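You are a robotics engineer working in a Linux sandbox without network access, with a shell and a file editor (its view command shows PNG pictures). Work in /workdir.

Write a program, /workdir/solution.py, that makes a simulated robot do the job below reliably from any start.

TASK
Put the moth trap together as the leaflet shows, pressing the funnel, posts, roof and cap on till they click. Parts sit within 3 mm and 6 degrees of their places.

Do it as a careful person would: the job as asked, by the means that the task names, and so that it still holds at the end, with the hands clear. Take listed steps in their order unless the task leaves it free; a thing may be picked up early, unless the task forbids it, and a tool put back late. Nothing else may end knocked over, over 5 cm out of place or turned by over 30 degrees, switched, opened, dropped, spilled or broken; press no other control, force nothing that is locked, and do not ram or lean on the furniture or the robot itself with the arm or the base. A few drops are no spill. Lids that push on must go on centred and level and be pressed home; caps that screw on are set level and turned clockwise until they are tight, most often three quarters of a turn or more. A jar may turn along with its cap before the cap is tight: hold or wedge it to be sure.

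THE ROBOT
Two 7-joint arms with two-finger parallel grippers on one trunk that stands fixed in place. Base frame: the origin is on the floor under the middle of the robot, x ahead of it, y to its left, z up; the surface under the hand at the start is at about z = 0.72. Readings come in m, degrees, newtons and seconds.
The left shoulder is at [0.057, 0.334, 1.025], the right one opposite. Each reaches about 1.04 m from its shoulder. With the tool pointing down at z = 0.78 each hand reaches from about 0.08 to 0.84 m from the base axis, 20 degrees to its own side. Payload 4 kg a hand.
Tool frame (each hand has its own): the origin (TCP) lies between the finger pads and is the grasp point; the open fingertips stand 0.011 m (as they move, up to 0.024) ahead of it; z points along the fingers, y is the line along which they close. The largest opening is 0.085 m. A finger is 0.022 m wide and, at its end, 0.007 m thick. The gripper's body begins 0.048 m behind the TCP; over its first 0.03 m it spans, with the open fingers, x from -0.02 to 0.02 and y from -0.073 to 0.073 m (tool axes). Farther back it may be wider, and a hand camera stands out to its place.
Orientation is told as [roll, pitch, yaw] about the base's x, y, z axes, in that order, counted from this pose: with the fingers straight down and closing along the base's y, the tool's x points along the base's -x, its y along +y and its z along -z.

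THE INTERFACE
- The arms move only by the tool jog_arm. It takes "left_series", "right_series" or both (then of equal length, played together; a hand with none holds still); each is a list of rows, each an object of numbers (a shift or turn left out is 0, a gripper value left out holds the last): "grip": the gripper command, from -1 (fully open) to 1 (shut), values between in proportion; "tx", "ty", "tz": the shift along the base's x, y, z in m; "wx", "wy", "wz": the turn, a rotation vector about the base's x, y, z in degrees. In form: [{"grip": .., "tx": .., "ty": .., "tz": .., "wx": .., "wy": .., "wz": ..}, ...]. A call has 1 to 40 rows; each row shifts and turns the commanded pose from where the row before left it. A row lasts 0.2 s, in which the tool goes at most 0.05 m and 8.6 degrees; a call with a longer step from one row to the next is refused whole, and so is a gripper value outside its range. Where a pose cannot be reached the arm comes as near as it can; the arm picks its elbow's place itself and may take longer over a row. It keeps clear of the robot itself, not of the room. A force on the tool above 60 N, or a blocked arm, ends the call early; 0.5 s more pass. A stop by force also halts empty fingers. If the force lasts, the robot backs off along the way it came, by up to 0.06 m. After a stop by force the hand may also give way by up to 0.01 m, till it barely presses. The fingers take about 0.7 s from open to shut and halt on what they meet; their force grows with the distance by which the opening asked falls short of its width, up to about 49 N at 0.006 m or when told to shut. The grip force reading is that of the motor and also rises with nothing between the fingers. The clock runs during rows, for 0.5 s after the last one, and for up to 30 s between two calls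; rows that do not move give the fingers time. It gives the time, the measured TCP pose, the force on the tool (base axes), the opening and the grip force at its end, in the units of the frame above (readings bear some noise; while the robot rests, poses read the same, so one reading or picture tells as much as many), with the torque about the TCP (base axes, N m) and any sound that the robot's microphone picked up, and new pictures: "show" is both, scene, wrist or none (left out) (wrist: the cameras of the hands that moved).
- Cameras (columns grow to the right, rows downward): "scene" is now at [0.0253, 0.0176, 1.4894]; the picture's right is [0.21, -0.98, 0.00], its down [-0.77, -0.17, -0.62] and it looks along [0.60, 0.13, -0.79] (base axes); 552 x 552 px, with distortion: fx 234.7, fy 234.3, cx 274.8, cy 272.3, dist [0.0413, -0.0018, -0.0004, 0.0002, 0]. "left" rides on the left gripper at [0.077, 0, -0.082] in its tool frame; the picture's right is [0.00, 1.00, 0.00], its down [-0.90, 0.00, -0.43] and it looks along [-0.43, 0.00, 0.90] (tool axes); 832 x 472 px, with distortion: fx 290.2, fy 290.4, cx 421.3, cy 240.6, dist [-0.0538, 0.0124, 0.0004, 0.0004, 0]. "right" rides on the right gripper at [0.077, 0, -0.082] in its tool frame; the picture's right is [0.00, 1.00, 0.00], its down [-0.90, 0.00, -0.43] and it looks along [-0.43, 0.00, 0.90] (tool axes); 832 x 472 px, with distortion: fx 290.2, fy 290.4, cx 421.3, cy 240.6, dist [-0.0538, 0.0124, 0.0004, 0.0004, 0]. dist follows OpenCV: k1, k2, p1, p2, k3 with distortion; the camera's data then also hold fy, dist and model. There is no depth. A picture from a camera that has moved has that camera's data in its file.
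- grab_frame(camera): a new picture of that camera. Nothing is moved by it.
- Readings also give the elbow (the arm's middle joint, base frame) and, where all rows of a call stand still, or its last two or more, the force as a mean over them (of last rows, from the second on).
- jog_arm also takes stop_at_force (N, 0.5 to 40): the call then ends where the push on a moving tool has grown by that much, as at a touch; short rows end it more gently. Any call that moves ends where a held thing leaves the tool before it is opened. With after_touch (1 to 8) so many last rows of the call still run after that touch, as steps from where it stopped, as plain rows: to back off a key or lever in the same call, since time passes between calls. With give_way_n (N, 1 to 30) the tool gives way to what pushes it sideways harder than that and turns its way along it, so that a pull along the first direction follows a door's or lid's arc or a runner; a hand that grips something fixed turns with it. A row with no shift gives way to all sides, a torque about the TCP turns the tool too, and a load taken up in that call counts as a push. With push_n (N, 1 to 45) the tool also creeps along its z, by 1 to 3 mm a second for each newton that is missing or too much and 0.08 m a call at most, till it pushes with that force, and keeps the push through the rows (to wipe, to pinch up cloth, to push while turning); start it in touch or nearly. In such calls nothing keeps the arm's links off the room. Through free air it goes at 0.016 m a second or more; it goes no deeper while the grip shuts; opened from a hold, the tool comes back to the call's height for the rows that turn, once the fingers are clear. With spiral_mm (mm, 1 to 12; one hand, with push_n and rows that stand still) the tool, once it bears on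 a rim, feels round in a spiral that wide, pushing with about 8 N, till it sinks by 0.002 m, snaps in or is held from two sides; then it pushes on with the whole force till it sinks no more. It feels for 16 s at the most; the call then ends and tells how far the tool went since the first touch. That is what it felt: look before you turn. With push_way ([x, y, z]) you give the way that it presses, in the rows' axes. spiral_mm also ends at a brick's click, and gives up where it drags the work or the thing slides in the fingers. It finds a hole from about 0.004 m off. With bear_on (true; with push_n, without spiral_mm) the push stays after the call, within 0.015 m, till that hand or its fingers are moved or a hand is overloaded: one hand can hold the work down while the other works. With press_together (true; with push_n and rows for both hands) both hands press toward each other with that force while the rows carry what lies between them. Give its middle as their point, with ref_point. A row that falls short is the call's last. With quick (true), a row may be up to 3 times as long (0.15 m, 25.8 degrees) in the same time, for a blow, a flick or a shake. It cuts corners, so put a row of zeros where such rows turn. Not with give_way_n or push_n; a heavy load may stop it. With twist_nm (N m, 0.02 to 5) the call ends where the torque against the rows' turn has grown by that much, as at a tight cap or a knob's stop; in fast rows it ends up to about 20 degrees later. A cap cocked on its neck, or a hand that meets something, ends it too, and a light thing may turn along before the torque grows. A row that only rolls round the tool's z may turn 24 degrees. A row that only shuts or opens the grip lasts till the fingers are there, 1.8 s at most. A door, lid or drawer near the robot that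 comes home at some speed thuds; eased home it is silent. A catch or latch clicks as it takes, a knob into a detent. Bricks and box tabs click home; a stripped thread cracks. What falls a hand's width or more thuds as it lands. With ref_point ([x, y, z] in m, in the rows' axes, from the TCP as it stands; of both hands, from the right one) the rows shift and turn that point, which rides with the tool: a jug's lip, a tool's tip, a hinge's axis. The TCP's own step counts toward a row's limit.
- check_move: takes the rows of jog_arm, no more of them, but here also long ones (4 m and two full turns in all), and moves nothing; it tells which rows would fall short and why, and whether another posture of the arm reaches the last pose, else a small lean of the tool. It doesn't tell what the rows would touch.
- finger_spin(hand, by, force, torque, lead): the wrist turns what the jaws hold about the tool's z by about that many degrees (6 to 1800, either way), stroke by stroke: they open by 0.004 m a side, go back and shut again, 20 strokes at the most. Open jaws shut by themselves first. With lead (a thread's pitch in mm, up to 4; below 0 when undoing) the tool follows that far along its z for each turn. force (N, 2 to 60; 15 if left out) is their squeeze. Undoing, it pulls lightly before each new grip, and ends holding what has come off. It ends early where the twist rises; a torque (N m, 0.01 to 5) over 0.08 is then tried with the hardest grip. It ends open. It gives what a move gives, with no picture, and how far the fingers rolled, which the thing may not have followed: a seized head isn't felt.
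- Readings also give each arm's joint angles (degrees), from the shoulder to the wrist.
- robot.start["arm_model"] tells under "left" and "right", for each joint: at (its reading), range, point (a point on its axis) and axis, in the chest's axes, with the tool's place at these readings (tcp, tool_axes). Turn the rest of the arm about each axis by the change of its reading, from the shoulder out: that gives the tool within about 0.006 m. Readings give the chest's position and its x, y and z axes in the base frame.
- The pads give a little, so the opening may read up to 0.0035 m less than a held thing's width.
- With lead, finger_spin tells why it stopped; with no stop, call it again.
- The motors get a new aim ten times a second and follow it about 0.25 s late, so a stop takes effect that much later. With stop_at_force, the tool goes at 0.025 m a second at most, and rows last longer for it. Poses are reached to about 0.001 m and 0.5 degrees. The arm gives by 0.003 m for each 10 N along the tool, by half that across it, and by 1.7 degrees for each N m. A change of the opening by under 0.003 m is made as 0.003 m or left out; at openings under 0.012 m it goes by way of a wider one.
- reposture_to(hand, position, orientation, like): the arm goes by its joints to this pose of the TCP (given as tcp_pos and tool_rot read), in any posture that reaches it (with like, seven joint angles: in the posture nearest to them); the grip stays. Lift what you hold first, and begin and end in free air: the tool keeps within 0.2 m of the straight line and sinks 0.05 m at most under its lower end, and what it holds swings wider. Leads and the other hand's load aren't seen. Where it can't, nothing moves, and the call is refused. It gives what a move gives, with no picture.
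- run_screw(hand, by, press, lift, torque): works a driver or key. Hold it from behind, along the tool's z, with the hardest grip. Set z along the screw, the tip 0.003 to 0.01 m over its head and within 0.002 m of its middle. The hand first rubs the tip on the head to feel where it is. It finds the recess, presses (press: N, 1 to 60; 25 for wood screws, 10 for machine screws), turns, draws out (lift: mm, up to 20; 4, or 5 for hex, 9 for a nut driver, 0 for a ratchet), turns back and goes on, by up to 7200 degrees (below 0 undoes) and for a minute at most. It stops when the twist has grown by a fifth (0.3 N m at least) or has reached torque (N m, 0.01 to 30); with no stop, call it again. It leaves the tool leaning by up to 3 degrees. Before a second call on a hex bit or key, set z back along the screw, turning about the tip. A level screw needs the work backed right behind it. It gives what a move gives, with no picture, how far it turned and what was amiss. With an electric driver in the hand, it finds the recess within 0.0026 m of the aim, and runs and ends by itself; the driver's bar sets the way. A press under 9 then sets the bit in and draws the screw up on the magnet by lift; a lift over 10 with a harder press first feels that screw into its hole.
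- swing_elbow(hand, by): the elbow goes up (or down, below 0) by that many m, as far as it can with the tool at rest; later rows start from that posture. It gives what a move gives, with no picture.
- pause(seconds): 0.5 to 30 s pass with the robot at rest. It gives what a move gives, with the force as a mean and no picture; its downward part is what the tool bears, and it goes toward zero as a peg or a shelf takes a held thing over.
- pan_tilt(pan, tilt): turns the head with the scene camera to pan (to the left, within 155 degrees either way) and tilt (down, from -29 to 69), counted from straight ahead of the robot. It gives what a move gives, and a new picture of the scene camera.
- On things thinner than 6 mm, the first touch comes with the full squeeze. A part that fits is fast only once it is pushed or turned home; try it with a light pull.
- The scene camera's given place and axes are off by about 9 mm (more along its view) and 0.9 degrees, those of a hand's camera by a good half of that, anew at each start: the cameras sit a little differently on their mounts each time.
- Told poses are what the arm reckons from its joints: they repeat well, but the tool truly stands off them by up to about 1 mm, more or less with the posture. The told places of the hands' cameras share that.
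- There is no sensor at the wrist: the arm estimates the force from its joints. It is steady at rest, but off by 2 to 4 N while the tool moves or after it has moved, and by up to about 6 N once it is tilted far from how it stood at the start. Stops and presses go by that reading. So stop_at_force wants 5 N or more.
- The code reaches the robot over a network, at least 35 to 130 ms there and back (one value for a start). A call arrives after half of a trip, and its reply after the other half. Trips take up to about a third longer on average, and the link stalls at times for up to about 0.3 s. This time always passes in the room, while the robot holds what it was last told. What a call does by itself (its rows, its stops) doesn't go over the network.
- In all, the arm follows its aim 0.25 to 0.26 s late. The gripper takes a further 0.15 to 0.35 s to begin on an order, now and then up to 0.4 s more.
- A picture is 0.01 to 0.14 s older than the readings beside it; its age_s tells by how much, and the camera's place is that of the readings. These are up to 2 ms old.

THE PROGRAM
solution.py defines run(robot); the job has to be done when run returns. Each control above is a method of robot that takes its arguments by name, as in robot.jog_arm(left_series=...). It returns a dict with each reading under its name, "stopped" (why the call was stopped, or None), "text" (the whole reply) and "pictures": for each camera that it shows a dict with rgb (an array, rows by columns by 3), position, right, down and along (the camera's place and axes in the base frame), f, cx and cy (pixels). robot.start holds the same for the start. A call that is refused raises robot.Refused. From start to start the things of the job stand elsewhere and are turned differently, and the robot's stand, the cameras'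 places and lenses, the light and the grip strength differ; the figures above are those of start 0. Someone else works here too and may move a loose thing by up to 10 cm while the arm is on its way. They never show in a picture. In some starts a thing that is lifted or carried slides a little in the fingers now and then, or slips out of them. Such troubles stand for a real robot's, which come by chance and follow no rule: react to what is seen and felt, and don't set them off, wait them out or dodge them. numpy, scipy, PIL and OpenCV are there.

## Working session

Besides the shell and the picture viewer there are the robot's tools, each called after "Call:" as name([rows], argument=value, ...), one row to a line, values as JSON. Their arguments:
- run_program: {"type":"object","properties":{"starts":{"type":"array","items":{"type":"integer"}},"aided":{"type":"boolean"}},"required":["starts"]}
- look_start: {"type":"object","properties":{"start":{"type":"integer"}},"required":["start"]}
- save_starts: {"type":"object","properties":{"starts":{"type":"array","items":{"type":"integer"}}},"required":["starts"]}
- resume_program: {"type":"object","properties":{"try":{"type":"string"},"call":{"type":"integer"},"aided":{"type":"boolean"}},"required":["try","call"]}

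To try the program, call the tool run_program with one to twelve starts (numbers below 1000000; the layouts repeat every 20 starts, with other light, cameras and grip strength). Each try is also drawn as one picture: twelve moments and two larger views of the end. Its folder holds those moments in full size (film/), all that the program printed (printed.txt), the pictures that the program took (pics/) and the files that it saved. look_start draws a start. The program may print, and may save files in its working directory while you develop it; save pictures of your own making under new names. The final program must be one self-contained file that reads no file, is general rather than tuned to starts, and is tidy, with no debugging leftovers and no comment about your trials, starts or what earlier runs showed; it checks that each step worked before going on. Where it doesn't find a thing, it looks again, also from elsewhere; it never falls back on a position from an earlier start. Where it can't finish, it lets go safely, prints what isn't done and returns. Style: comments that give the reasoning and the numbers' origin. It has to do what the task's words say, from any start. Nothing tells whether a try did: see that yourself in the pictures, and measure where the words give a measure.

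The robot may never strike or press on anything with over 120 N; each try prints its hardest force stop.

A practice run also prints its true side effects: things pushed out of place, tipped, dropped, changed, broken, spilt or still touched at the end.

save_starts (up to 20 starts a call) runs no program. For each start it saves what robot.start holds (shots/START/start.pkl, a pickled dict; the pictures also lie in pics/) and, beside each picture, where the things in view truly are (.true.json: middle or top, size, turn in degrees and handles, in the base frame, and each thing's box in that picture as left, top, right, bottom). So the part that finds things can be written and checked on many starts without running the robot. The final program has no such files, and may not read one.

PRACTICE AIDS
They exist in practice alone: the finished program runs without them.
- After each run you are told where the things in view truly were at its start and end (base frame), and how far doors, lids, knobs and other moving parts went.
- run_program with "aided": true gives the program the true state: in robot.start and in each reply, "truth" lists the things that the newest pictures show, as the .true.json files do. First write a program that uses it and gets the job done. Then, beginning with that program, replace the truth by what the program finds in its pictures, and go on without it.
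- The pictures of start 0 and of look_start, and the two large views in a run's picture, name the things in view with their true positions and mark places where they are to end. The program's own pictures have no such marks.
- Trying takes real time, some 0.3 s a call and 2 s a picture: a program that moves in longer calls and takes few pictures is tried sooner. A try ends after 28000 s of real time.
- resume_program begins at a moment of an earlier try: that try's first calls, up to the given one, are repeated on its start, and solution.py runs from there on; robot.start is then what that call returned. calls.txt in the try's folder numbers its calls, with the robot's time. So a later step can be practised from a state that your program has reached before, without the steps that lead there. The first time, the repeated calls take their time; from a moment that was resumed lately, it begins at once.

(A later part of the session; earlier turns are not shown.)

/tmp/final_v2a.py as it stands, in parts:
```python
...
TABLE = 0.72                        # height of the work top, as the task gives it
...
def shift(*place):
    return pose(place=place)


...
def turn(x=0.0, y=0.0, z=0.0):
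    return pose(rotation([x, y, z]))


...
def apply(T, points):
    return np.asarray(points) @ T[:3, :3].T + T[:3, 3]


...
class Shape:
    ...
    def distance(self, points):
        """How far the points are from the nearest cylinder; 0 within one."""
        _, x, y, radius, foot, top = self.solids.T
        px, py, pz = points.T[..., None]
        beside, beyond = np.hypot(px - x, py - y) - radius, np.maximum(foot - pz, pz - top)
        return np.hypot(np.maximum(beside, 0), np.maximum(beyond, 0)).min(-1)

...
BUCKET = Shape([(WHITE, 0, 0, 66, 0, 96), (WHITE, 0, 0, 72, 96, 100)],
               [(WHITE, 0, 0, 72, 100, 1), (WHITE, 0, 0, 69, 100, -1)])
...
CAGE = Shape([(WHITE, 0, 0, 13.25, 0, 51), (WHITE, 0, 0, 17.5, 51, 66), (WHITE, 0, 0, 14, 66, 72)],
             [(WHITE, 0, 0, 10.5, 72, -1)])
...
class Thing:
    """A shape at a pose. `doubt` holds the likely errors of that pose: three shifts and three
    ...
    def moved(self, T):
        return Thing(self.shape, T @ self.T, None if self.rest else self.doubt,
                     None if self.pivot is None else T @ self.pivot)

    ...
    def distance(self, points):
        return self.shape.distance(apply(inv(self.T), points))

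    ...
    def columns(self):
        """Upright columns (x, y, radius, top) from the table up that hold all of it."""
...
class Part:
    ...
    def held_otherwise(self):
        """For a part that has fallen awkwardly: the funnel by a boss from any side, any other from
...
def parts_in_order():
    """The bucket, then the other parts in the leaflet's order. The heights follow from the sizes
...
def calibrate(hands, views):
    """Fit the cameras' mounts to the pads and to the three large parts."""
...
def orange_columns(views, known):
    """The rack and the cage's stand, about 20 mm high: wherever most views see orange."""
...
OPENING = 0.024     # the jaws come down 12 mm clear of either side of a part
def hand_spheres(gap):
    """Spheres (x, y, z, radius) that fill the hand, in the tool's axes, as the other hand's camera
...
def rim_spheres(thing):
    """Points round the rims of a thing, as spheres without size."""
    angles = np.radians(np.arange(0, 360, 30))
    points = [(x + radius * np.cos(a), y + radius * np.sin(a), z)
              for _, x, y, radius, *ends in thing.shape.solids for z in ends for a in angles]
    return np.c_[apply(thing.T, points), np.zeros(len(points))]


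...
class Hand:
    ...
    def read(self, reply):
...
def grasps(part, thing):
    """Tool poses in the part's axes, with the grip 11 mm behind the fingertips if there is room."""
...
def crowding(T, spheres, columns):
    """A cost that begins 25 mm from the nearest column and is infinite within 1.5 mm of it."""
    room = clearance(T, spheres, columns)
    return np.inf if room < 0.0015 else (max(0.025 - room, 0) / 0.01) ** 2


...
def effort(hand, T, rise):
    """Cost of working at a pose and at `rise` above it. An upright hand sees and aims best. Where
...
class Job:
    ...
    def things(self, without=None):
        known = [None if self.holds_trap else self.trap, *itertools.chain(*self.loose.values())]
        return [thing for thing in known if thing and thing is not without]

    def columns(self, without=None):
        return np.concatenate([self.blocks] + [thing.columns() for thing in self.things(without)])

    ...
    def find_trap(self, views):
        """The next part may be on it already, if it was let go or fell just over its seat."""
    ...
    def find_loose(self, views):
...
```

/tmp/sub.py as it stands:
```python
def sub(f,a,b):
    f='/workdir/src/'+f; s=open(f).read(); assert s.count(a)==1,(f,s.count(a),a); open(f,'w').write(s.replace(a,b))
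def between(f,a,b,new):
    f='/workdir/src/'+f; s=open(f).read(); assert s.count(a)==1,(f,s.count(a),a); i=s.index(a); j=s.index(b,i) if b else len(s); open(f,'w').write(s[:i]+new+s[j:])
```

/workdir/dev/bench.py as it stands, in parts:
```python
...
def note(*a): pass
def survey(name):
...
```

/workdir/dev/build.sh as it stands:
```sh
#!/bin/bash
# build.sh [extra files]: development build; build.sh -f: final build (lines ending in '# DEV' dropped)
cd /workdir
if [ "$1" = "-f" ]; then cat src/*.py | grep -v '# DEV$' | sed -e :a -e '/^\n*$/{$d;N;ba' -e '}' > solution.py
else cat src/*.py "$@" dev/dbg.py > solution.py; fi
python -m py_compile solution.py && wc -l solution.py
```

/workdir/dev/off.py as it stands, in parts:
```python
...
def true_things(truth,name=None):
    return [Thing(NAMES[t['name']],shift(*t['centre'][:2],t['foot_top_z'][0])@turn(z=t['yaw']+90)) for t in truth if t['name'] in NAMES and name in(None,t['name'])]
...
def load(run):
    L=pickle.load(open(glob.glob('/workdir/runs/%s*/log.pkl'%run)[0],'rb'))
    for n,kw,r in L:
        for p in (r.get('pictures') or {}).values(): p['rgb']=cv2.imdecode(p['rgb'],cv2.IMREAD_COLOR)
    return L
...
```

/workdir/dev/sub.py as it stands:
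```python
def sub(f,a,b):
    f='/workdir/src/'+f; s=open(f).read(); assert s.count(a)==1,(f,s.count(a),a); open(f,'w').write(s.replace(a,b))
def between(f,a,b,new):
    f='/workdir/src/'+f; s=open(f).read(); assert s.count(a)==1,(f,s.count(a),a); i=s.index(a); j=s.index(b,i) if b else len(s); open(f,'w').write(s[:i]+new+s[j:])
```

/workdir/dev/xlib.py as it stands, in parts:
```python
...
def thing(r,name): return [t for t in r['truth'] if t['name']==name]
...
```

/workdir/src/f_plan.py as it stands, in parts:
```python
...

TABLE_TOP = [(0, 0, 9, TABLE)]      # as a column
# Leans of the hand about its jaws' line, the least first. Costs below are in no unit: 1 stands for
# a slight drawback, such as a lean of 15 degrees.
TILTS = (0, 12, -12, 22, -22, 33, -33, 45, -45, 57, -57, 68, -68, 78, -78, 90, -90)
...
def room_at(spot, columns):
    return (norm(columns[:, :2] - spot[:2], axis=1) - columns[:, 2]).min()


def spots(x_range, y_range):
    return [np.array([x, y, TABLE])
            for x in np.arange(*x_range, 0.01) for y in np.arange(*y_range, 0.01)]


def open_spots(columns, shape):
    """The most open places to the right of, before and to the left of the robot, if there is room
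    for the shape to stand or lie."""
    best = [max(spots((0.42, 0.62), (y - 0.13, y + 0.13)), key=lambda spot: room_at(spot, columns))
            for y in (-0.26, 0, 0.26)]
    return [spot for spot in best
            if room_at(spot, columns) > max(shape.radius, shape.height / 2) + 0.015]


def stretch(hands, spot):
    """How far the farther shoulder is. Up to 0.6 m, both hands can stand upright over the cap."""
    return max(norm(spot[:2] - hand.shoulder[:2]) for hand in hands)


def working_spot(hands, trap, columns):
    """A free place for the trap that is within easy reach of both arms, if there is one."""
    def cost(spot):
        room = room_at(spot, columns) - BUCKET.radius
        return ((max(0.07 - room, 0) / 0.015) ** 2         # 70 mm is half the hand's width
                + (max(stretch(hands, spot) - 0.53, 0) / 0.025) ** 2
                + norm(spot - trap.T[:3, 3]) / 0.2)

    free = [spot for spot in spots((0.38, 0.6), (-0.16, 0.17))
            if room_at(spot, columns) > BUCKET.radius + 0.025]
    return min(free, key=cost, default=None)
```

```bash
cd /workdir && python - <<'E'
exec(open('dev/sub.py').read())
sub('f_plan.py', """TABLE_TOP = [(0, 0, 9, TABLE)]      # as a column
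""", """TABLE_TOP = [(0, 0, 9, TABLE)]      # as a column
TABLE_EDGE = 0.33                   # the farthest that its near edge is, by the head camera
""")
sub('f_plan.py', """    for the shape to stand or lie.\"\"\"
    best = [max(spots((0.42, 0.62), (y - 0.13, y + 0.13)), key=lambda spot: room_at(spot, columns))
            for y in (-0.26, 0, 0.26)]
    return [spot for spot in best
            if room_at(spot, columns) > max(shape.radius, shape.height / 2) + 0.015]
""", """    for the shape to stand or lie. Round parts roll, so the table's edge bounds the room too.\"\"\"
    def room(spot):
        return min(room_at(spot, columns), spot[0] - TABLE_EDGE)

    best = [max(spots((0.42, 0.62), (y - 0.13, y + 0.13)), key=room) for y in (-0.26, 0, 0.26)]
    return [spot for spot in best if room(spot) > max(shape.radius, shape.height / 2) + 0.015]
""")
sub('f_plan.py', """        return ((max(0.07 - room, 0) / 0.015) ** 2         # 70 mm is half the hand's width
""", """        return ((max(0.07 - room, 0) / 0.015) ** 2         # 70 mm is half the hand's width
                + (max(TABLE_EDGE + 0.1 - spot[0], 0) / 0.025) ** 2
""")
sub('f_plan.py', """    free = [spot for spot in spots((0.38, 0.6), (-0.16, 0.17))
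""", """    # The bucket's foot, 62 mm in radius, has to be on the table.
    free = [spot for spot in spots((TABLE_EDGE + 0.06, 0.6), (-0.16, 0.17))
""")
E
awk 'length>100{print FILENAME": "FNR}' src/f_plan.py
cat > /tmp/ws.py <<'E'
exec(open('/workdir/dev/off.py').read())
class H:
    def __init__(s,o): s.shoulder=np.array([.057,.334*o,1.025])
hands=[H(1),H(-1)]
for s in range(20):
    tr=json.load(open(f'/workdir/shots/{s}/pics/000_scene.true.json'))
    tr=tr.get('things',tr) if isinstance(tr,dict) else tr
    th=true_things(tr); trap=[t for t in th if t.shape is BUCKET][0]
    cols=[t.columns() for t in th if t is not trap]
    for t in tr:
        if t['name'] in('post rack','cage stand'):
            a,b=t['size'][:2]; P=np.array([(x,y,0) for x in np.linspace(-a/2,a/2,12) for y in np.linspace(-b/2,b/2,5)])
            P=apply(shift(*t['centre'])@turn(z=t['yaw']),P); cols.append(np.c_[P[:,:2],np.tile((.008,.74),(len(P),1))])
    cols=np.concatenate(cols); out=[]
    for e in (0.2,0.33):
        TABLE_EDGE=e
        sp=working_spot(hands,trap,cols)
        out.append(None if sp is None else (sp[:2].round(2),round(room_at(sp,cols)-.072,3),round(stretch(hands,sp),3)))
    print(s,len(th),trap.T[:2,3],round(stretch(hands,trap.middle),2),out[1],[x[:2].round(2).tolist() for x in open_spots(np.r_[cols],CAGE)])
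E
export OMP_NUM_THREADS=1; python /tmp/ws.py
```

```text
0 8 [0.66 0.1 ] 0.74 (array([0.43, 0.04]), np.float64(0.068), np.float64(0.528)) [[0.61, -0.39], [0.6, 0.08], [0.61, 0.13]]
1 8 [ 0.73  -0.154] 0.83 (array([0.41, 0.  ]), np.float64(0.063), np.float64(0.486)) [[0.61, -0.15], [0.59, -0.13], [0.46, 0.21]]
2 8 [0.456 0.029] 0.54 (array([0.45, 0.02]), np.float64(0.085), np.float64(0.529)) [[0.45, -0.39], [0.61, 0.03], [0.61, 0.13]]
3 8 [ 0.428 -0.123] 0.59 (array([ 0.4 , -0.13]), np.float64(0.058), np.float64(0.577)) [[0.54, -0.14], [0.54, -0.13], [0.43, 0.38]]
4 8 [0.693 0.06 ] 0.75 (array([0.47, 0.  ]), np.float64(0.092), np.float64(0.531)) [[0.53, -0.39], [0.51, 0.08], [0.49, 0.13]]
5 8 [ 0.586 -0.123] 0.7 (array([ 0.5 , -0.04]), np.float64(0.041), np.float64(0.58)) [[0.61, -0.18], [0.61, -0.11], [0.43, 0.38]]
6 8 [0.499 0.044] 0.58 (array([0.44, 0.03]), np.float64(0.068), np.float64(0.528)) [[0.51, -0.39], [0.59, 0.12], [0.59, 0.13]]
7 8 [0.722 0.054] 0.77 (array([ 0.4 , -0.13]), np.float64(0.062), np.float64(0.577)) [[0.49, -0.16], [0.61, -0.1], [0.61, 0.18]]
8 8 [ 0.606 -0.063] 0.68 (array([ 0.46, -0.01]), np.float64(0.082), np.float64(0.53)) [[0.46, -0.14], [0.5, -0.05], [0.47, 0.38]]
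9 8 [0.701 0.124] 0.79 (array([0.43, 0.05]), np.float64(0.071), np.float64(0.535)) [[0.51, -0.39], [0.61, 0.12], [0.61, 0.13]]
10 8 [ 0.613 -0.169] 0.75 (array([ 0.46, -0.01]), np.float64(0.103), np.float64(0.53)) [[0.58, -0.14], [0.49, -0.09], [0.53, 0.38]]
11 8 [0.669 0.081] 0.74 None [[0.51, -0.39], [0.61, 0.02], [0.61, 0.22]]
12 8 [ 0.555 -0.086] 0.65 (array([ 0.42, -0.08]), np.float64(0.064), np.float64(0.551)) [[0.61, -0.14], [0.61, -0.07], [0.61, 0.16]]
13 8 [ 0.574 -0.082] 0.66 (array([ 0.45, -0.02]), np.float64(0.078), np.float64(0.529)) [[0.53, -0.14], [0.51, -0.08], [0.43, 0.19]]
14 8 [ 0.397 -0.126] 0.57 (array([ 0.41, -0.08]), np.float64(0.069), np.float64(0.544)) [[0.47, -0.14], [0.47, -0.12], [0.46, 0.15]]
15 8 [ 0.695 -0.089] 0.77 (array([ 0.41, -0.03]), np.float64(0.057), np.float64(0.507)) [[0.45, -0.39], [0.61, -0.08], [0.5, 0.36]]
16 8 [ 0.652 -0.018] 0.69 (array([0.43, 0.06]), np.float64(0.069), np.float64(0.543)) [[0.49, -0.39], [0.47, 0.08], [0.47, 0.38]]
17 8 [ 0.684 -0.162] 0.8 (array([ 0.45, -0.02]), np.float64(0.068), np.float64(0.529)) [[0.61, -0.17], [0.47, 0.12], [0.47, 0.14]]
18 8 [ 0.574 -0.036] 0.64 (array([0.47, 0.  ]), np.float64(0.131), np.float64(0.531)) [[0.48, -0.39], [0.52, 0.01], [0.47, 0.36]]
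19 8 [0.643 0.02 ] 0.68 (array([0.42, 0.07]), np.float64(0.063), np.float64(0.543)) [[0.47, -0.39], [0.61, 0.01], [0.43, 0.13]]
```

```bash
cd /workdir && dev/build.sh -f && awk 'length>100{print FILENAME": "FNR}' solution.py; grep -c "note(\|DEV" solution.py; cp solution.py /tmp/final_v2.py
```

```text
1690 solution.py
0
```

Call:
run_program(starts=[220,221,222,223,224,225,226,227,228,229,230,231])

```text
start 220: the program ran to its end; ended at 428 s after 282 calls; force stops 0; side effects: none; picture: runs/044_start220/film.png
truly, at the start (base frame, m): trap bucket middle [0.66, 0.1, 0.77], turned -90.0 degrees; lure cage middle [0.678, 0.452, 0.756], turned -112.0 degrees; trap funnel middle [0.523, 0.3, 0.754], turned -62.0 degrees; trap post middle [0.522, -0.111, 0.758], turned -73.0 degrees; trap post middle [0.536, -0.159, 0.758], turned -73.0 degrees; trap post middle [0.55, -0.207, 0.758], turned -73.0 degrees; trap roof middle [0.742, -0.116, 0.733], turned 173.0 degrees; cage cap middle [0.59, 0.568, 0.728], turned 16.0 degrees; post rack middle [0.536, -0.159, 0.73], turned -73.0 degrees
truly, at the end (base frame, m): trap bucket middle [0.432, 0.04, 0.77], turned -88.0 degrees; lure cage middle [0.432, 0.039, 0.924], turned -173.0 degrees; trap funnel middle [0.432, 0.04, 0.845], turned -134.0 degrees; trap post middle [0.376, 0.023, 0.897], turned 21.0 degrees; trap post middle [0.446, 0.097, 0.897], turned -33.0 degrees; trap post middle [0.475, -0.001, 0.897], turned -43.0 degrees; trap roof middle [0.432, 0.04, 0.928], turned -134.0 degrees; cage cap middle [0.432, 0.039, 0.962], turned -42.0 degrees; cage stand middle [0.59, 0.48, 0.733], turned -90.0 degrees
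The moth trap is put together.

start 221: the program ran to its end; ended at 401 s after 264 calls; force stops 0; side effects: none; picture: runs/044_start221/film.png
truly, at the start (base frame, m): trap bucket middle [0.73, -0.154, 0.77], turned -113.0 degrees; lure cage middle [0.792, 0.211, 0.756], turned 122.0 degrees; trap funnel middle [0.61, 0.067, 0.754], turned -64.0 degrees; trap post middle [0.444, -0.169, 0.758], turned -76.0 degrees; trap post middle [0.456, -0.218, 0.758], turned -76.0 degrees; trap post middle [0.468, -0.266, 0.758], turned -76.0 degrees; trap roof middle [0.649, -0.396, 0.733], turned -155.0 degrees; cage cap middle [0.78, 0.052, 0.728], turned -66.0 degrees; post rack middle [0.456, -0.218, 0.73], turned -76.0 degrees
truly, at the end (base frame, m): trap bucket middle [0.412, -0.002, 0.77], turned -74.0 degrees; lure cage middle [0.412, -0.003, 0.924], turned 40.0 degrees; trap funnel middle [0.412, -0.002, 0.845], turned -80.0 degrees; trap post middle [0.392, -0.058, 0.897], turned -96.0 degrees; trap roof middle [0.412, -0.002, 0.928], turned -79.0 degrees; cage cap middle [0.412, -0.003, 0.962], turned -146.0 degrees; cage stand middle [0.59, 0.33, 0.733], turned -90.0 degrees; post rack middle [0.456, -0.218, 0.73], turned -76.0 degrees
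The moth trap is put together.

start 222: the program ran to its end; ended at 405 s after 269 calls; force stops 0; side effects: none; picture: runs/044_start222/film.png
truly, at the start (base frame, m): trap bucket middle [0.456, 0.029, 0.77], turned 160.0 degrees; lure cage middle [0.785, 0.421, 0.756], turned 72.0 degrees; trap funnel middle [0.492, 0.249, 0.754], turned -8.0 degrees; trap post middle [0.508, -0.163, 0.758], turned -71.0 degrees; trap post middle [0.524, -0.21, 0.758], turned -71.0 degrees; trap post middle [0.54, -0.258, 0.758], turned -71.0 degrees; trap roof middle [0.725, -0.233, 0.733], turned 71.0 degrees; cage cap middle [0.634, 0.479, 0.728], turned -21.0 degrees; post rack middle [0.524, -0.21, 0.73], turned -71.0 degrees; cage stand middle [0.54, 0.43, 0.733], turned -90.0 degrees; leaflet middle [0.867, 0.137, 0.853], turned -86.0 degrees
truly, at the end (base frame, m): trap bucket middle [0.452, 0.027, 0.77], turned 159.0 degrees; lure cage middle [0.452, 0.027, 0.924], turned -18.0 degrees; trap funnel middle [0.452, 0.027, 0.845], turned 0.0 degrees; trap post middle [0.451, 0.086, 0.897], turned -40.0 degrees; trap post middle [0.503, -0.002, 0.897], turned -55.0 degrees; trap post middle [0.401, -0.002, 0.897], turned -40.0 degrees; trap roof middle [0.452, 0.027, 0.928], turned 121.0 degrees; cage cap middle [0.452, 0.027, 0.962], turned -81.0 degrees; cage stand middle [0.54, 0.43, 0.733], turned -90.0 degrees; post rack middle [0.524, -0.21, 0.73], turned -71.0 degrees
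The moth trap is put together.

start 223: the program ran to its end; ended at 444 s after 271 calls; force stops 0; side effects: none; picture: runs/044_start223/film.png
truly, at the start (base frame, m): trap bucket middle [0.428, -0.123, 0.77], turned 108.0 degrees; lure cage middle [0.664, -0.001, 0.756], turned 171.0 degrees; trap funnel middle [0.567, 0.153, 0.754], turned 93.0 degrees; trap post middle [0.43, -0.298, 0.758], turned -74.0 degrees; trap post middle [0.444, -0.347, 0.758], turned -74.0 degrees; trap post middle [0.457, -0.395, 0.758], turned -74.0 degrees; trap roof middle [0.676, -0.326, 0.733], turned -90.0 degrees; cage cap middle [0.425, 0.016, 0.728], turned -180.0 degrees; post rack middle [0.444, -0.347, 0.73], turned -74.0 degrees; cage stand middle [0.54, 0.28, 0.733], turned -90.0 degrees
truly, at the end (base frame, m): trap bucket middle [0.429, -0.122, 0.77], turned 109.0 degrees; lure cage middle [0.429, -0.123, 0.924], turned 129.0 degrees; trap funnel middle [0.429, -0.122, 0.845], turned 61.0 degrees; trap post middle [0.377, -0.094, 0.897], turned -88.0 degrees; trap post middle [0.43, -0.181, 0.897], turned -58.0 degrees; trap post middle [0.479, -0.092, 0.897], turned -28.0 degrees; trap roof middle [0.429, -0.122, 0.928], turned -59.0 degrees; cage cap middle [0.429, -0.123, 0.962], turned -178.0 degrees; post rack middle [0.444, -0.347, 0.73], turned -74.0 degrees; cage stand middle [0.54, 0.28, 0.733], turned -90.0 degrees
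funnel: it is not where it was
The moth trap is put together.

start 224: the program ran to its end; ended at 575 s after 350 calls; force stops 0; side effects: none; picture: runs/044_start224/film.png
truly, at the start (base frame, m): trap bucket middle [0.693, 0.06, 0.77], turned -173.0 degrees; lure cage middle [0.772, 0.485, 0.756], turned -168.0 degrees; trap funnel middle [0.688, 0.257, 0.754], turned 3.0 degrees; trap post middle [0.647, -0.085, 0.758], turned -106.0 degrees; trap post middle [0.634, -0.133, 0.758], turned -106.0 degrees; trap post middle [0.621, -0.181, 0.758], turned -106.0 degrees; trap roof middle [0.879, -0.245, 0.733], turned 6.0 degrees; cage cap middle [0.585, 0.451, 0.728], turned -155.0 degrees; post rack middle [0.634, -0.133, 0.73], turned -106.0 degrees
truly, at the end (base frame, m): trap bucket middle [0.466, -0.002, 0.77], turned -175.0 degrees; lure cage middle [0.465, -0.002, 0.924], turned 136.0 degrees; trap funnel middle [0.466, -0.002, 0.845], turned -75.0 degrees; trap post middle [0.424, 0.04, 0.897], turned -90.0 degrees; trap post middle [0.523, 0.014, 0.897], turned -91.0 degrees; trap post middle [0.451, -0.059, 0.897], turned -90.0 degrees; trap roof middle [0.466, -0.002, 0.928], turned 45.0 degrees; cage cap middle [0.465, -0.002, 0.962], turned 130.0 degrees; cage stand middle [0.69, 0.48, 0.733], turned -90.0 degrees
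lure cage: it slipped out of the fingers
The moth trap is put together.

start 225: the program ran to its end; ended at 985 s after 374 calls; force stops 0; side effects: none; picture: runs/044_start225/film.png
truly, at the start (base frame, m): trap bucket middle [0.586, -0.123, 0.77], turned 94.0 degrees; lure cage middle [0.734, 0.29, 0.756], turned -145.0 degrees; trap funnel middle [0.586, 0.128, 0.754], turned -88.0 degrees; trap post middle [0.416, -0.172, 0.758], turned -112.0 degrees; trap post middle [0.397, -0.218, 0.758], turned -112.0 degrees; trap post middle [0.379, -0.265, 0.758], turned -112.0 degrees; trap roof middle [0.643, -0.424, 0.733], turned -172.0 degrees; cage cap middle [0.368, -0.013, 0.728], turned -2.0 degrees; post rack middle [0.397, -0.218, 0.73], turned -112.0 degrees; cage stand middle [0.54, 0.28, 0.733], turned -90.0 degrees
truly, at the end (base frame, m): trap bucket middle [0.521, -0.001, 0.77], turned 92.0 degrees; lure cage middle [0.734, 0.29, 0.756], turned -145.0 degrees; trap funnel middle [0.521, -0.001, 0.845], turned -75.0 degrees; trap post middle [0.479, 0.041, 0.897], turned -83.0 degrees; trap post middle [0.578, 0.014, 0.897], turned -103.0 degrees; trap post middle [0.455, -0.198, 0.727], turned -167.0 degrees; trap roof middle [0.643, -0.424, 0.733], turned -172.0 degrees; cage cap middle [0.368, -0.013, 0.728], turned -2.0 degrees; cage stand middle [0.54, 0.28, 0.733], turned -90.0 degrees; post rack middle [0.397, -0.218, 0.73], turned -112.0 degrees
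post 2: it slipped out of the fingers
post 3: it was too near the trap, which has now been moved
post 3: no hand can get at it
post 3: no hand can get at it
post 3: no hand can get at it
post 3: no hand can get at it
post 3: no hand can get at it
post 3: no hand can get at it
post 3: no hand can get at it
post 3: no hand can get at it
post 3: no hand can get at it
Not fitted: post 3, roof, lure cage, cap

start 226: the program ran to its end; ended at 582 s after 333 calls; force stops 0; side effects: none; picture: runs/044_start226/film.png
truly, at the start (base frame, m): trap bucket middle [0.499, 0.044, 0.77], turned 96.0 degrees; lure cage middle [0.647, 0.3, 0.756], turned -156.0 degrees; trap funnel middle [0.424, 0.302, 0.754], turned 163.0 degrees; trap post middle [0.58, -0.086, 0.758], turned -85.0 degrees; trap post middle [0.584, -0.136, 0.758], turned -85.0 degrees; trap post middle [0.589, -0.186, 0.758], turned -85.0 degrees; trap roof middle [0.842, -0.191, 0.733], turned 177.0 degrees; cage cap middle [0.721, 0.388, 0.728], turned -26.0 degrees; post rack middle [0.584, -0.136, 0.73], turned -85.0 degrees; cage stand middle [0.54, 0.48, 0.733], turned -90.0 degrees
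truly, at the end (base frame, m): trap bucket middle [0.498, 0.043, 0.77], turned 95.0 degrees; lure cage middle [0.498, 0.043, 0.924], turned 101.0 degrees; trap funnel middle [0.498, 0.043, 0.845], turned 121.0 degrees; trap post middle [0.447, 0.013, 0.897], turned -128.0 degrees; trap post middle [0.549, 0.014, 0.897], turned -70.0 degrees; trap post middle [0.497, 0.102, 0.897], turned -54.0 degrees; trap roof middle [0.498, 0.043, 0.928], turned -119.0 degrees; cage cap middle [0.498, 0.043, 0.962], turned -28.0 degrees; cage stand middle [0.54, 0.48, 0.733], turned -90.0 degrees
roof: it is not where it was
lure cage: it slipped out of the fingers
The moth trap is put together.

start 227: the program ran to its end; ended at 427 s after 275 calls; force stops 0; side effects: none; picture: runs/044_start227/film.png
truly, at the start (base frame, m): trap bucket middle [0.722, 0.054, 0.77], turned 145.0 degrees; lure cage middle [0.74, 0.303, 0.756], turned 128.0 degrees; trap funnel middle [0.445, 0.075, 0.754], turned 50.0 degrees; trap post middle [0.633, -0.3, 0.758], turned -79.0 degrees; trap post middle [0.643, -0.349, 0.758], turned -79.0 degrees; trap post middle [0.653, -0.398, 0.758], turned -79.0 degrees; trap roof middle [0.873, -0.393, 0.733], turned -7.0 degrees; cage cap middle [0.538, 0.317, 0.728], turned -130.0 degrees; post rack middle [0.643, -0.349, 0.73], turned -79.0 degrees; cage stand middle [0.64, 0.33, 0.733], turned -90.0 degrees
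truly, at the end (base frame, m): trap bucket middle [0.398, -0.132, 0.77], turned 124.0 degrees; lure cage middle [0.397, -0.132, 0.924], turned 55.0 degrees; trap funnel middle [0.398, -0.132, 0.845], turned 40.0 degrees; trap post middle [0.36, -0.087, 0.897], turned -39.0 degrees; trap post middle [0.456, -0.122, 0.897], turned -54.0 degrees; trap post middle [0.377, -0.187, 0.897], turned -54.0 degrees; trap roof middle [0.398, -0.132, 0.928], turned 40.0 degrees; cage cap middle [0.397, -0.132, 0.962], turned -150.0 degrees; post rack middle [0.643, -0.349, 0.73], turned -79.0 degrees; cage stand middle [0.64, 0.33, 0.733], turned -90.0 degrees
The moth trap is put together.

start 228: the program ran to its end; ended at 395 s after 256 calls; force stops 0; side effects: none; picture: runs/044_start228/film.png
truly, at the start (base frame, m): trap bucket middle [0.606, -0.063, 0.77], turned 14.0 degrees; lure cage middle [0.561, 0.128, 0.756], turned -147.0 degrees; trap funnel middle [0.718, 0.189, 0.754], turned -11.0 degrees; trap post middle [0.605, -0.231, 0.758], turned -94.0 degrees; trap post middle [0.601, -0.281, 0.758], turned -94.0 degrees; trap post middle [0.597, -0.331, 0.758], turned -94.0 degrees; trap roof middle [0.797, -0.309, 0.733], turned -91.0 degrees; cage cap middle [0.558, 0.249, 0.728], turned 143.0 degrees; post rack middle [0.601, -0.281, 0.73], turned -94.0 degrees; cage stand middle [0.64, 0.38, 0.733], turned -90.0 degrees
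truly, at the end (base frame, m): trap bucket middle [0.457, -0.007, 0.77], turned 18.0 degrees; lure cage middle [0.456, -0.008, 0.924], turned 139.0 degrees; trap funnel middle [0.457, -0.007, 0.845], turned -75.0 degrees; trap post middle [0.514, 0.008, 0.897], turned -79.0 degrees; trap post middle [0.415, 0.034, 0.897], turned -50.0 degrees; trap post middle [0.442, -0.064, 0.897], turned -64.0 degrees; trap roof middle [0.457, -0.007, 0.928], turned -75.0 degrees; cage cap middle [0.456, -0.008, 0.962], turned 113.0 degrees; cage stand middle [0.64, 0.38, 0.733], turned -90.0 degrees; post rack middle [0.601, -0.281, 0.73], turned -94.0 degrees
The moth trap is put together.

start 229: the program ran to its end; ended at 447 s after 294 calls; force stops 0; side effects: none; picture: runs/044_start229/film.png
truly, at the start (base frame, m): trap bucket middle [0.701, 0.124, 0.77], turned 30.0 degrees; lure cage middle [0.521, 0.279, 0.756], turned -170.0 degrees; trap funnel middle [0.736, 0.344, 0.754], turned 10.0 degrees; trap post middle [0.556, -0.079, 0.758], turned -112.0 degrees; trap post middle [0.537, -0.126, 0.758], turned -112.0 degrees; trap post middle [0.518, -0.172, 0.758], turned -112.0 degrees; trap roof middle [0.725, -0.197, 0.733], turned 148.0 degrees; cage cap middle [0.775, 0.485, 0.728], turned -119.0 degrees; post rack middle [0.537, -0.126, 0.73], turned -112.0 degrees
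truly, at the end (base frame, m): trap bucket middle [0.429, 0.038, 0.77], turned 10.0 degrees; lure cage middle [0.429, 0.037, 0.924], turned 162.0 degrees; trap funnel middle [0.429, 0.038, 0.845], turned -64.0 degrees; trap post middle [0.38, 0.071, 0.897], turned -54.0 degrees; trap post middle [0.425, -0.021, 0.897], turned -87.0 degrees; trap post middle [0.482, 0.064, 0.897], turned -97.0 degrees; trap roof middle [0.429, 0.038, 0.928], turned 177.0 degrees; cage cap middle [0.429, 0.037, 0.962], turned 133.0 degrees; cage stand middle [0.59, 0.48, 0.733], turned -90.0 degrees
The moth trap is put together.

start 230: the program ran to its end; ended at 524 s after 301 calls; force stops 0; side effects: none; picture: runs/044_start230/film.png
truly, at the start (base frame, m): trap bucket middle [0.613, -0.169, 0.77], turned -8.0 degrees; lure cage middle [0.844, 0.338, 0.756], turned 100.0 degrees; trap funnel middle [0.686, 0.153, 0.754], turned 4.0 degrees; trap post middle [0.517, -0.291, 0.758], turned -91.0 degrees; trap post middle [0.516, -0.341, 0.758], turned -91.0 degrees; trap post middle [0.515, -0.391, 0.758], turned -91.0 degrees; trap roof middle [0.703, -0.427, 0.733], turned -129.0 degrees; cage cap middle [0.653, -0.018, 0.728], turned 92.0 degrees; post rack middle [0.516, -0.341, 0.73], turned -91.0 degrees
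truly, at the end (base frame, m): trap bucket middle [0.449, -0.018, 0.77], turned -26.0 degrees; lure cage middle [0.449, -0.017, 0.924], turned 5.0 degrees; trap funnel middle [0.449, -0.018, 0.845], turned -66.0 degrees; trap post middle [0.443, -0.076, 0.897], turned -51.0 degrees; trap post middle [0.503, 0.007, 0.897], turned -51.0 degrees; trap roof middle [0.449, -0.018, 0.928], turned -66.0 degrees; cage cap middle [0.449, -0.017, 0.962], turned 131.0 degrees; post rack middle [0.516, -0.341, 0.73], turned -91.0 degrees; cage stand middle [0.64, 0.28, 0.733], turned -90.0 degrees
bucket: it is not where it was
The moth trap is put together.

start 231: the program ran to its end; ended at 811 s after 430 calls; force stops 0; side effects: none; picture: runs/044_start231/film.png
truly, at the start (base frame, m): trap bucket middle [0.669, 0.081, 0.77], turned -70.0 degrees; lure cage middle [0.53, 0.107, 0.756], turned -121.0 degrees; trap funnel middle [0.384, 0.147, 0.754], turned 167.0 degrees; trap post middle [0.443, -0.073, 0.758], turned -81.0 degrees; trap post middle [0.451, -0.123, 0.758], turned -81.0 degrees; trap post middle [0.459, -0.172, 0.758], turned -81.0 degrees; trap roof middle [0.638, -0.164, 0.733], turned 34.0 degrees; cage cap middle [0.806, 0.467, 0.728], turned 38.0 degrees; post rack middle [0.451, -0.123, 0.73], turned -81.0 degrees; cage stand middle [0.59, 0.38, 0.733], turned -90.0 degrees
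truly, at the end (base frame, m): trap bucket middle [0.387, 0.077, 0.77], turned -73.0 degrees; lure cage middle [0.387, 0.077, 0.924], turned 128.0 degrees; trap funnel middle [0.387, 0.077, 0.845], turned 177.0 degrees; trap roof middle [0.387, 0.077, 0.928], turned 56.0 degrees; cage cap middle [0.387, 0.077, 0.962], turned 26.0 degrees; cage stand middle [0.59, 0.38, 0.733], turned -90.0 degrees
cap: it slipped out of the fingers
cap: it slipped out of the fingers
cap: it slipped out of the fingers
The moth trap is put together.
```

View /workdir/runs/044_start225/film.png

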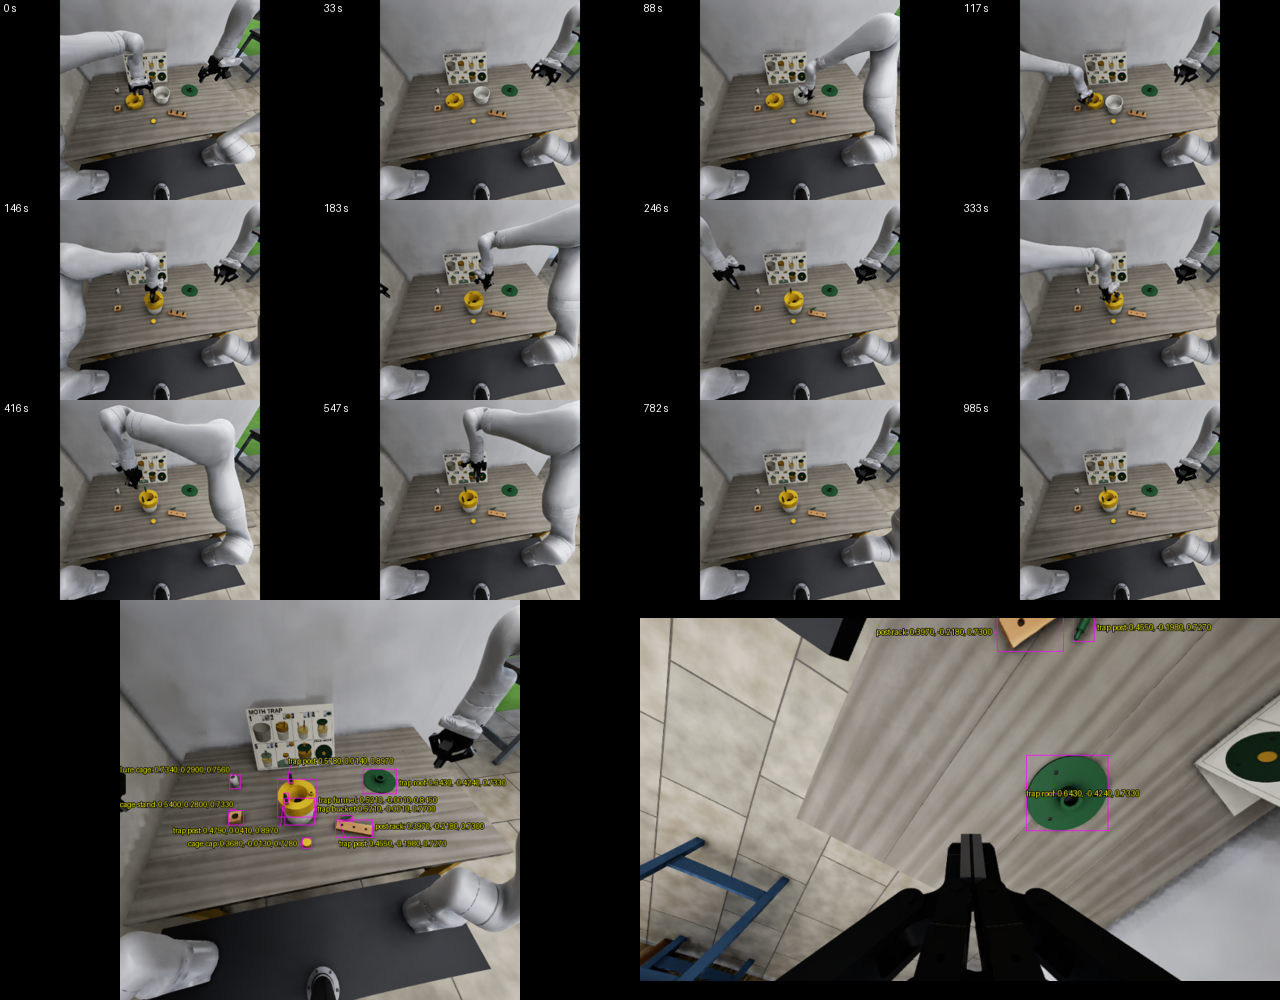

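```bash
cd /workdir; ls runs/044_start225 runs/044_start225/pics | head -20; ls runs/044_start225/pics | tail -12; grep -n "grab_frame" runs/044_start225/calls.txt | tail -5; cat dev/resurvey.py | head -50
```

```text
runs/044_start225:
calls.txt
film
film.png
pics
printed.txt
solution.py

runs/044_start225/pics:
000_left.json
000_left.png
000_right.json
000_right.png
000_scene.json
000_scene.png
006_left.json
006_left.png
007_left.json
007_left.png
011_left.json
406_left.json
406_left.png
408_left.json
408_left.png
411_right.json
411_right.png
413_right.json
413_right.png
415_right.json
415_right.png
417_right.json
417_right.png
363:363 930.7 s grab_frame
366:366 937.7 s grab_frame
368:368 940.4 s grab_frame
370:370 945.2 s grab_frame
372:372 948.0 s grab_frame
"""resurvey.py RUN:from:to:ndone ...: calibrate on the first survey, then find things in the views between these calls"""
import sys
argv=sys.argv[1:]; sys.argv=['x']; __name__='z'
exec(open('/workdir/dev/bench.py').read())
def prepared(name):
    job,views,truth=survey(name); calibrate(job.hands,views); return job,load(name)
def views_of(job,L,a,b):
    V=[]
    for i,s,r in shots(L):
        if a<=i<=b:
            h=job.hands[s=='right']; h.read({**r,'stopped':None,'text':''}); v=View(r['pictures'][s],h); v.rgb=r['pictures'][s]['rgb']; V.append(v)
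    return V
def note(*a): print(' '.join(str(np.round(x,2)) if isinstance(x,(float,np.ndarray,np.floating)) else str(x) for x in a))
cache={}
for a in argv:
    name,*n=a.split(':'); a,b,done=map(int,n)
    if name not in cache: cache[name]=prepared(name)
    job,L=cache[name]; job.bucket,*job.todo=parts_in_order(); job.built=BUCKET; job.trap=None; job.surveys=2
    for _ in range(done): p=job.todo.pop(0); job.built=job.built.joined(p.shape,p.seat)
    V=views_of(job,L,a,b); t=time.process_time()
    try: job.find_trap(V); job.find_loose(V)
    except Setback as e: print(e)
    print('--',len(V),'views, cpu %.0f'%(time.process_time()-t))
```

```bash
cd /workdir && python - <<'E'
import json,cv2,numpy as np,glob
ims=[]
for f in sorted(glob.glob('runs/044_start225/pics/4[01]*_*.png'))[-8:]:
    j=json.load(open(f[:-3]+'json')); im=cv2.imread(f)
    j=j.get('camera',j)
    R=np.c_[j['right'],j['down'],j['along']]
    q=(np.array([.44,-.2,.727])-j['position'])@R
    u=int(j['cx']+j['f']*q[0]/q[2]);v=int(j['cy']+j['f']*q[1]/q[2])
    P=cv2.copyMakeBorder(im,300,300,300,300,0)
    if 0<u<832 and 0<v<472: ims.append(cv2.resize(P[v+230:v+370,u+230:u+370],None,fx=3,fy=3,interpolation=cv2.INTER_CUBIC)); print(f)
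cv2.imwrite('/tmp/p225.png',np.hstack(ims[-4:]))
E
cat dev/replay.py | head -40; cat dev/bench.py | head -30; sed -n 175,205p src/d_find.py; grep -n "^AREA" -B2 -A3 src/*.py
```

```text
runs/044_start225/pics/411_right.png
runs/044_start225/pics/413_right.png
runs/044_start225/pics/415_right.png
runs/044_start225/pics/417_right.png
"""replay.py RUN [-q] [call,call..]: replay a logged run through the current sources (or the run's own with -o);
stops when the calls diverge in kind; draws the last fit made at each given call"""
exec(open('/workdir/dev/off.py').read())
class End(BaseException): pass
class Fake:
    class Refused(Exception): pass
    def __init__(s,L): s.L=L; s.start=L[0][2]; s.i=0
    def __getattr__(s,name):
        def call(**kw):
            global LAST
            fix=lambda kw: any(k.endswith('series') and len(v)==1 and 'tx' in v[0] for k,v in kw.items())
            nxt=lambda: s.i+1<len(s.L) and fix(s.L[s.i+1][1])
            if fix(kw) and not nxt(): return LAST
            while not fix(kw) and nxt(): s.i+=1
            s.i+=1
            if s.i>=len(s.L) or s.L[s.i][0]!=name: raise End(s.i,name)
            LAST=s.L[s.i][2]
            if 'refused' in LAST: raise s.Refused(LAST['refused'])
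            return LAST
        return call
FITS={}; VIEWS={}
def replay(name,quiet=True,own=False,until=10**6):
    global R,note,adjust
    if own:
        src=open(glob.glob('/workdir/runs/%s*/solution.py'%name)[0]).read().split('# ---- development wrapper')[0]
        exec(compile(src,'own','exec'),globals())
    R=Fake(load(name)[:until]); _n=note; _a=adjust; _i=View.__init__
    def note(*a):
        if not quiet: _n(R.i+1,*a)
    def init(s,p,h): _i(s,p,h); s.rgb=p['rgb']; s.call=R.i; s.truth=R.L[R.i][2].get('truth'); s.gap=h.gap; VIEWS[R.i]=s
    def adjust(things,views,*a,**k):
        before=[copy.copy(t) for t in things]
        _a(things,views,*a,**k); FITS.setdefault(R.i,[]).append(([copy.copy(t) for t in things],list(views),before,[copy.copy(t) for t in k.get('behind',())]))
    View.__init__=init
    try: run(R)
    except End as e: print('end of log',e.__context__ or e)
    finally: note=_n; adjust=_a; View.__init__=_i
if __name__=='__main__':
    args=[a for a in sys.argv[1:] if a[0]!='-']
    calls=[int(c) for c in args[1].split(',')] if len(args)>1 else []
"""bench.py RUN..: first survey of each log through the current sources, against the truth"""
exec(open('/workdir/dev/off.py').read())
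from multiprocessing import Pool
def note(*a): pass
def survey(name):
    L=load(name); start=L[0][2]
    class Rb: pass
    Rb.start=start
    job=Job(Rb); S=[]
    for i,s,r in shots(L):
        if S and s=='left' and S[-1][1]=='right' or len([1 for x in S if x[1]==s and x[2][s+'_finger_gap']<.01])>=(4 if len([1 for x in S if x[1]==s])==len([1 for x in S if x[1]==s and x[2][s+'_finger_gap']<.01]) else 3): break
        S.append((i,s,r))
    views=[]; truth={}
    for h in job.hands:
        own=[r for i,s,r in S if s==h.side]
        own=own[1:] if own[0][h.side+'_finger_gap']>.08 else [start]+own
        for k,r in enumerate(own):
            h.read({**r,'stopped':None,'text':''})
            if k==0: find_pads(View(r['pictures'][h.side],h)); h.pad=h.mount; h.pa=h.agreement
            v=View(r['pictures'][h.side],h); v.rgb=r['pictures'][h.side]['rgb']; views.append(v)
            for t in r.get('truth') or []: truth[(t['name'],tuple(t['centre']))]=t
    return job,views,list(truth.values())
def one(name):
    t0=time.process_time(); job,views,truth=survey(name); out=name+' pads %.2f %.2f'%tuple(h.pa for h in job.hands)
    try: calibrate(job.hands,views); job.find_trap(views); job.find_loose(views)
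    except Setback as e: return out+' FAIL '+str(e)
    out+=' -> %.2f %.2f tcp-move %s'%(*[h.agreement for h in job.hands],[((inv(h.mount)-inv(h.pad))[:3,3]*1000).round(1) for h in job.hands])
    T=true_things(truth); errs=[]
    for t in job.things():
        same=[x for x in T if abs(x.shape.radius-t.shape.radius)<1e-4]
    for depth in np.arange(-0.027, 0.028, 0.003):       # it errs most along its view (task)
        hand.mount = hand.told_mount @ shift(0, 0, depth)
        score, offset = PadEdges(view).best_shift(35)
        across = -offset / view.focal * inv(hand.mount)[2, 3]
        trials.append((score, hand.mount @ shift(*across, 0)))
    hand.mount = max(trials, key=lambda trial: trial[0])[1]
    adjust([], [view], (6, 4, 2), hands=[hand])


def calibrate(hands, views):
    """Fit the cameras' mounts to the pads and to the three large parts."""
    things = [thing for shape in (FUNNEL, ROOF, BUCKET)
              for thing in find([Thing(shape)], views)[:1]]
    adjust(things, views, (10, 6, 4, 3, 2, 2), hands=hands)
    note('calibrate', [round(float(x.agreement), 2) for x in things + hands], *[np.r_[(inv(h.told_mount) @ h.mount)[:3, 3] * 1000, rotation_vector((inv(h.told_mount) @ h.mount)[:3, :3])] for h in hands])  # DEV
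    if (sum(thing.agreement > 0.7 for thing in things) < 2
            or min(hand.agreement for hand in hands) < 0.5):
        raise Setback('the cameras could not be checked against the parts')
    for hand in hands:
        hand.calibrated = True


def orange_columns(views, known):
    """The rack and the cage's stand, about 20 mm high: wherever most views see orange."""
    cells = np.c_[AREA.reshape(-1, 2), np.full(AREA[..., 0].size, TABLE + 0.02)]
    colours = np.array([view.colour_at(view.project(cells)) for view in views])
    orange = (colours == ORANGE).sum(0) > np.maximum((colours != HIDDEN).sum(0) / 2, 1)
    for thing in known:
        orange &= norm(cells[:, :2] - thing.middle[:2], axis=1) > thing.shape.radius + 0.005
    return np.c_[cells[orange, :2], np.tile((0.008, TABLE + 0.02), (orange.sum(), 1))]

src/d_find.py-3-
src/d_find.py-4-# All of the table that a hand can get at.
src/d_find.py:5:AREA = np.stack(np.meshgrid(np.arange(0.2, 0.96, 0.01), np.arange(-0.7, 0.76, 0.01)), -1)
src/d_find.py-6-LIKELY = 0.35       # a score that is worth a closer look: about a third of the edges show clearly
src/d_find.py-7-
src/d_find.py-8-
```

View /tmp/p225.png

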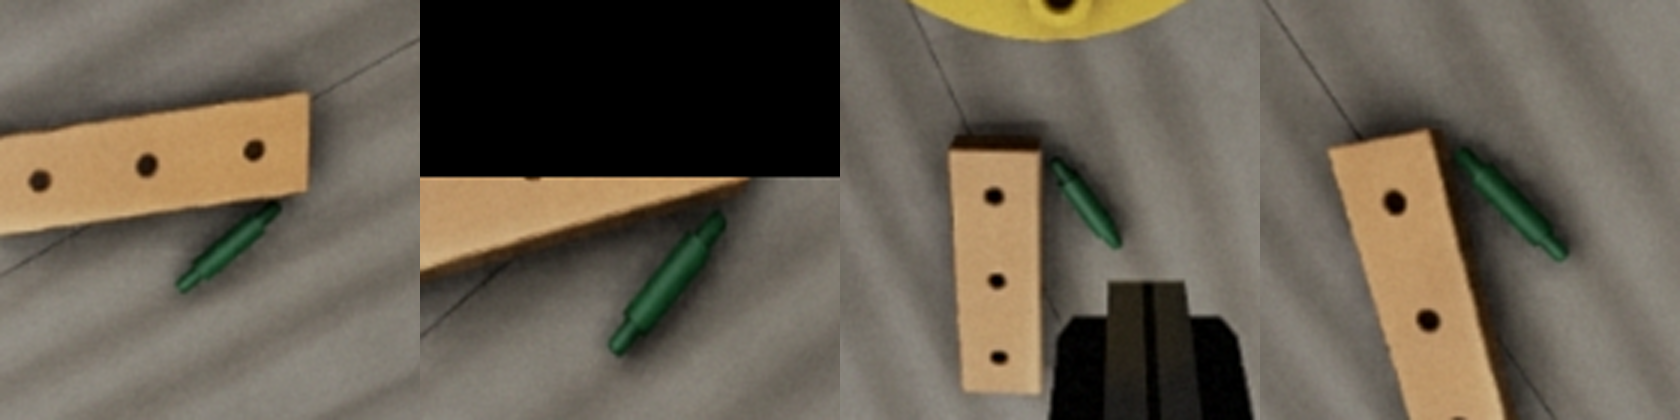

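```bash
cd /workdir && export OMP_NUM_THREADS=1 OPENBLAS_NUM_THREADS=1 && cat > dev/tight.py <<'E'
"""how many parts lying against the rack / stand have any grasp, before and after moving the block"""
import sys
argv=sys.argv[1:]; sys.argv=['x']; __name__='z'
exec(open('/workdir/dev/bench.py').read())
name=argv[0]
job,views,truth=survey(name); calibrate(job.hands,views); job.find_trap(views); job.find_loose(views)
blocks=orange_columns(views,job.things())
tr=json.load(open('/workdir/shots/%d/pics/000_scene.true.json'%(int(name.split('start')[1])%20))); tr=tr.get('things',tr) if isinstance(tr,dict) else tr
parts={p.name:p for p in parts_in_order()}; rng=np.random.default_rng(0)
from scipy.cluster.hierarchy import fclusterdata
g=fclusterdata(blocks[:,:2],.015,'distance')
for k in set(g): print('group',(g==k).sum(),np.round(np.r_[tuple(np.ravel(x) for x in cv2.minAreaRect(np.float32(blocks[g==k,:2])))],3))
def any_grasp(part,thing,cols):
    for p in (part,part.held_otherwise()):
        sp=hand_spheres(p.width+OPENING)
        for gr in grasps(p,thing):
            tool=thing.T@gr; body=apply(tool,sp[20:,:3])
            if (np.minimum(thing.distance(body),body[:,2]-TABLE)-sp[20:,3]).min()>.005 and crowding(tool,sp,cols)<np.inf and min(effort(h,tool,.08) for h in job.hands)<np.inf: return True
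    return False
for b in [t for t in tr if t['name'] in('post rack','cage stand')]:
    print(b['name'],b['centre'],b['size'],b['yaw'])
    B=shift(*b['centre'][:2],TABLE)@turn(z=b['yaw']); hx,hy=np.array(b['size'][:2])/2
    cols=blocks[norm(blocks[:,:2]-B[:2,3],axis=1)<.15]
    for pn,kind in (('post 1','lie'),('cap','up'),('cap','lie'),('lure cage','lie')):
        part=parts[pn]; n=[0,0,0]
        for _ in range(24):
            t=(part.fallen[0] if kind=='lie' else Thing(part.shape)).moved(turn(z=rng.choice([0,rng.uniform(0,360),rng.uniform(0,360)])))
            pts=rim_spheres(t); side=rng.choice([1,-1]); pts=pts[pts[:,2]<b['size'][2]]
            y=side*(hy-(side*pts[:,1]).min())
            t=t.moved(B@shift(rng.uniform(-hx,hx),y,0))
            n[0]+=1; n[1]+=any_grasp(part,t,cols); n[2]+=any_grasp(part,t.moved(shift(*side*.028*B[:3,1])),cols)
        print('  ',pn,kind,n,flush=True)
E
(timeout 550 python dev/tight.py 041_start165 > /tmp/t1.txt 2>&1 & timeout 550 python dev/tight.py 041_start160 > /tmp/t2.txt 2>&1; wait); cat /tmp/t1.txt /tmp/t2.txt
```

```text
group 34 [ 0.545  0.28   0.06   0.05  90.   ]
group 48 [ 0.403 -0.213  0.137  0.045 68.199]
post rack [0.397, -0.218, 0.73] [0.15, 0.044, 0.02] -112.0
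   post 1 lie [24, 14, 24]
   cap up [24, 21, 24]
   cap lie [24, 10, 24]
   lure cage lie [24, 11, 24]
cage stand [0.54, 0.28, 0.733] [0.052, 0.052, 0.026] -90.0
   post 1 lie [24, 18, 24]
   cap up [24, 24, 24]
   cap lie [24, 8, 24]
   lure cage lie [24, 22, 24]
group 44 [ 0.595  0.475  0.07   0.05  90.   ]
group 49 [ 0.537 -0.159  0.046  0.148 16.699]
post rack [0.536, -0.159, 0.73] [0.15, 0.044, 0.02] -73.0
   post 1 lie [24, 13, 24]
   cap up [24, 20, 24]
   cap lie [24, 6, 24]
   lure cage lie [24, 11, 24]
cage stand [0.59, 0.48, 0.733] [0.052, 0.052, 0.026] -90.0
   post 1 lie [24, 12, 24]
   cap up [24, 22, 24]
   cap lie [24, 8, 24]
   lure cage lie [24, 19, 24]
```

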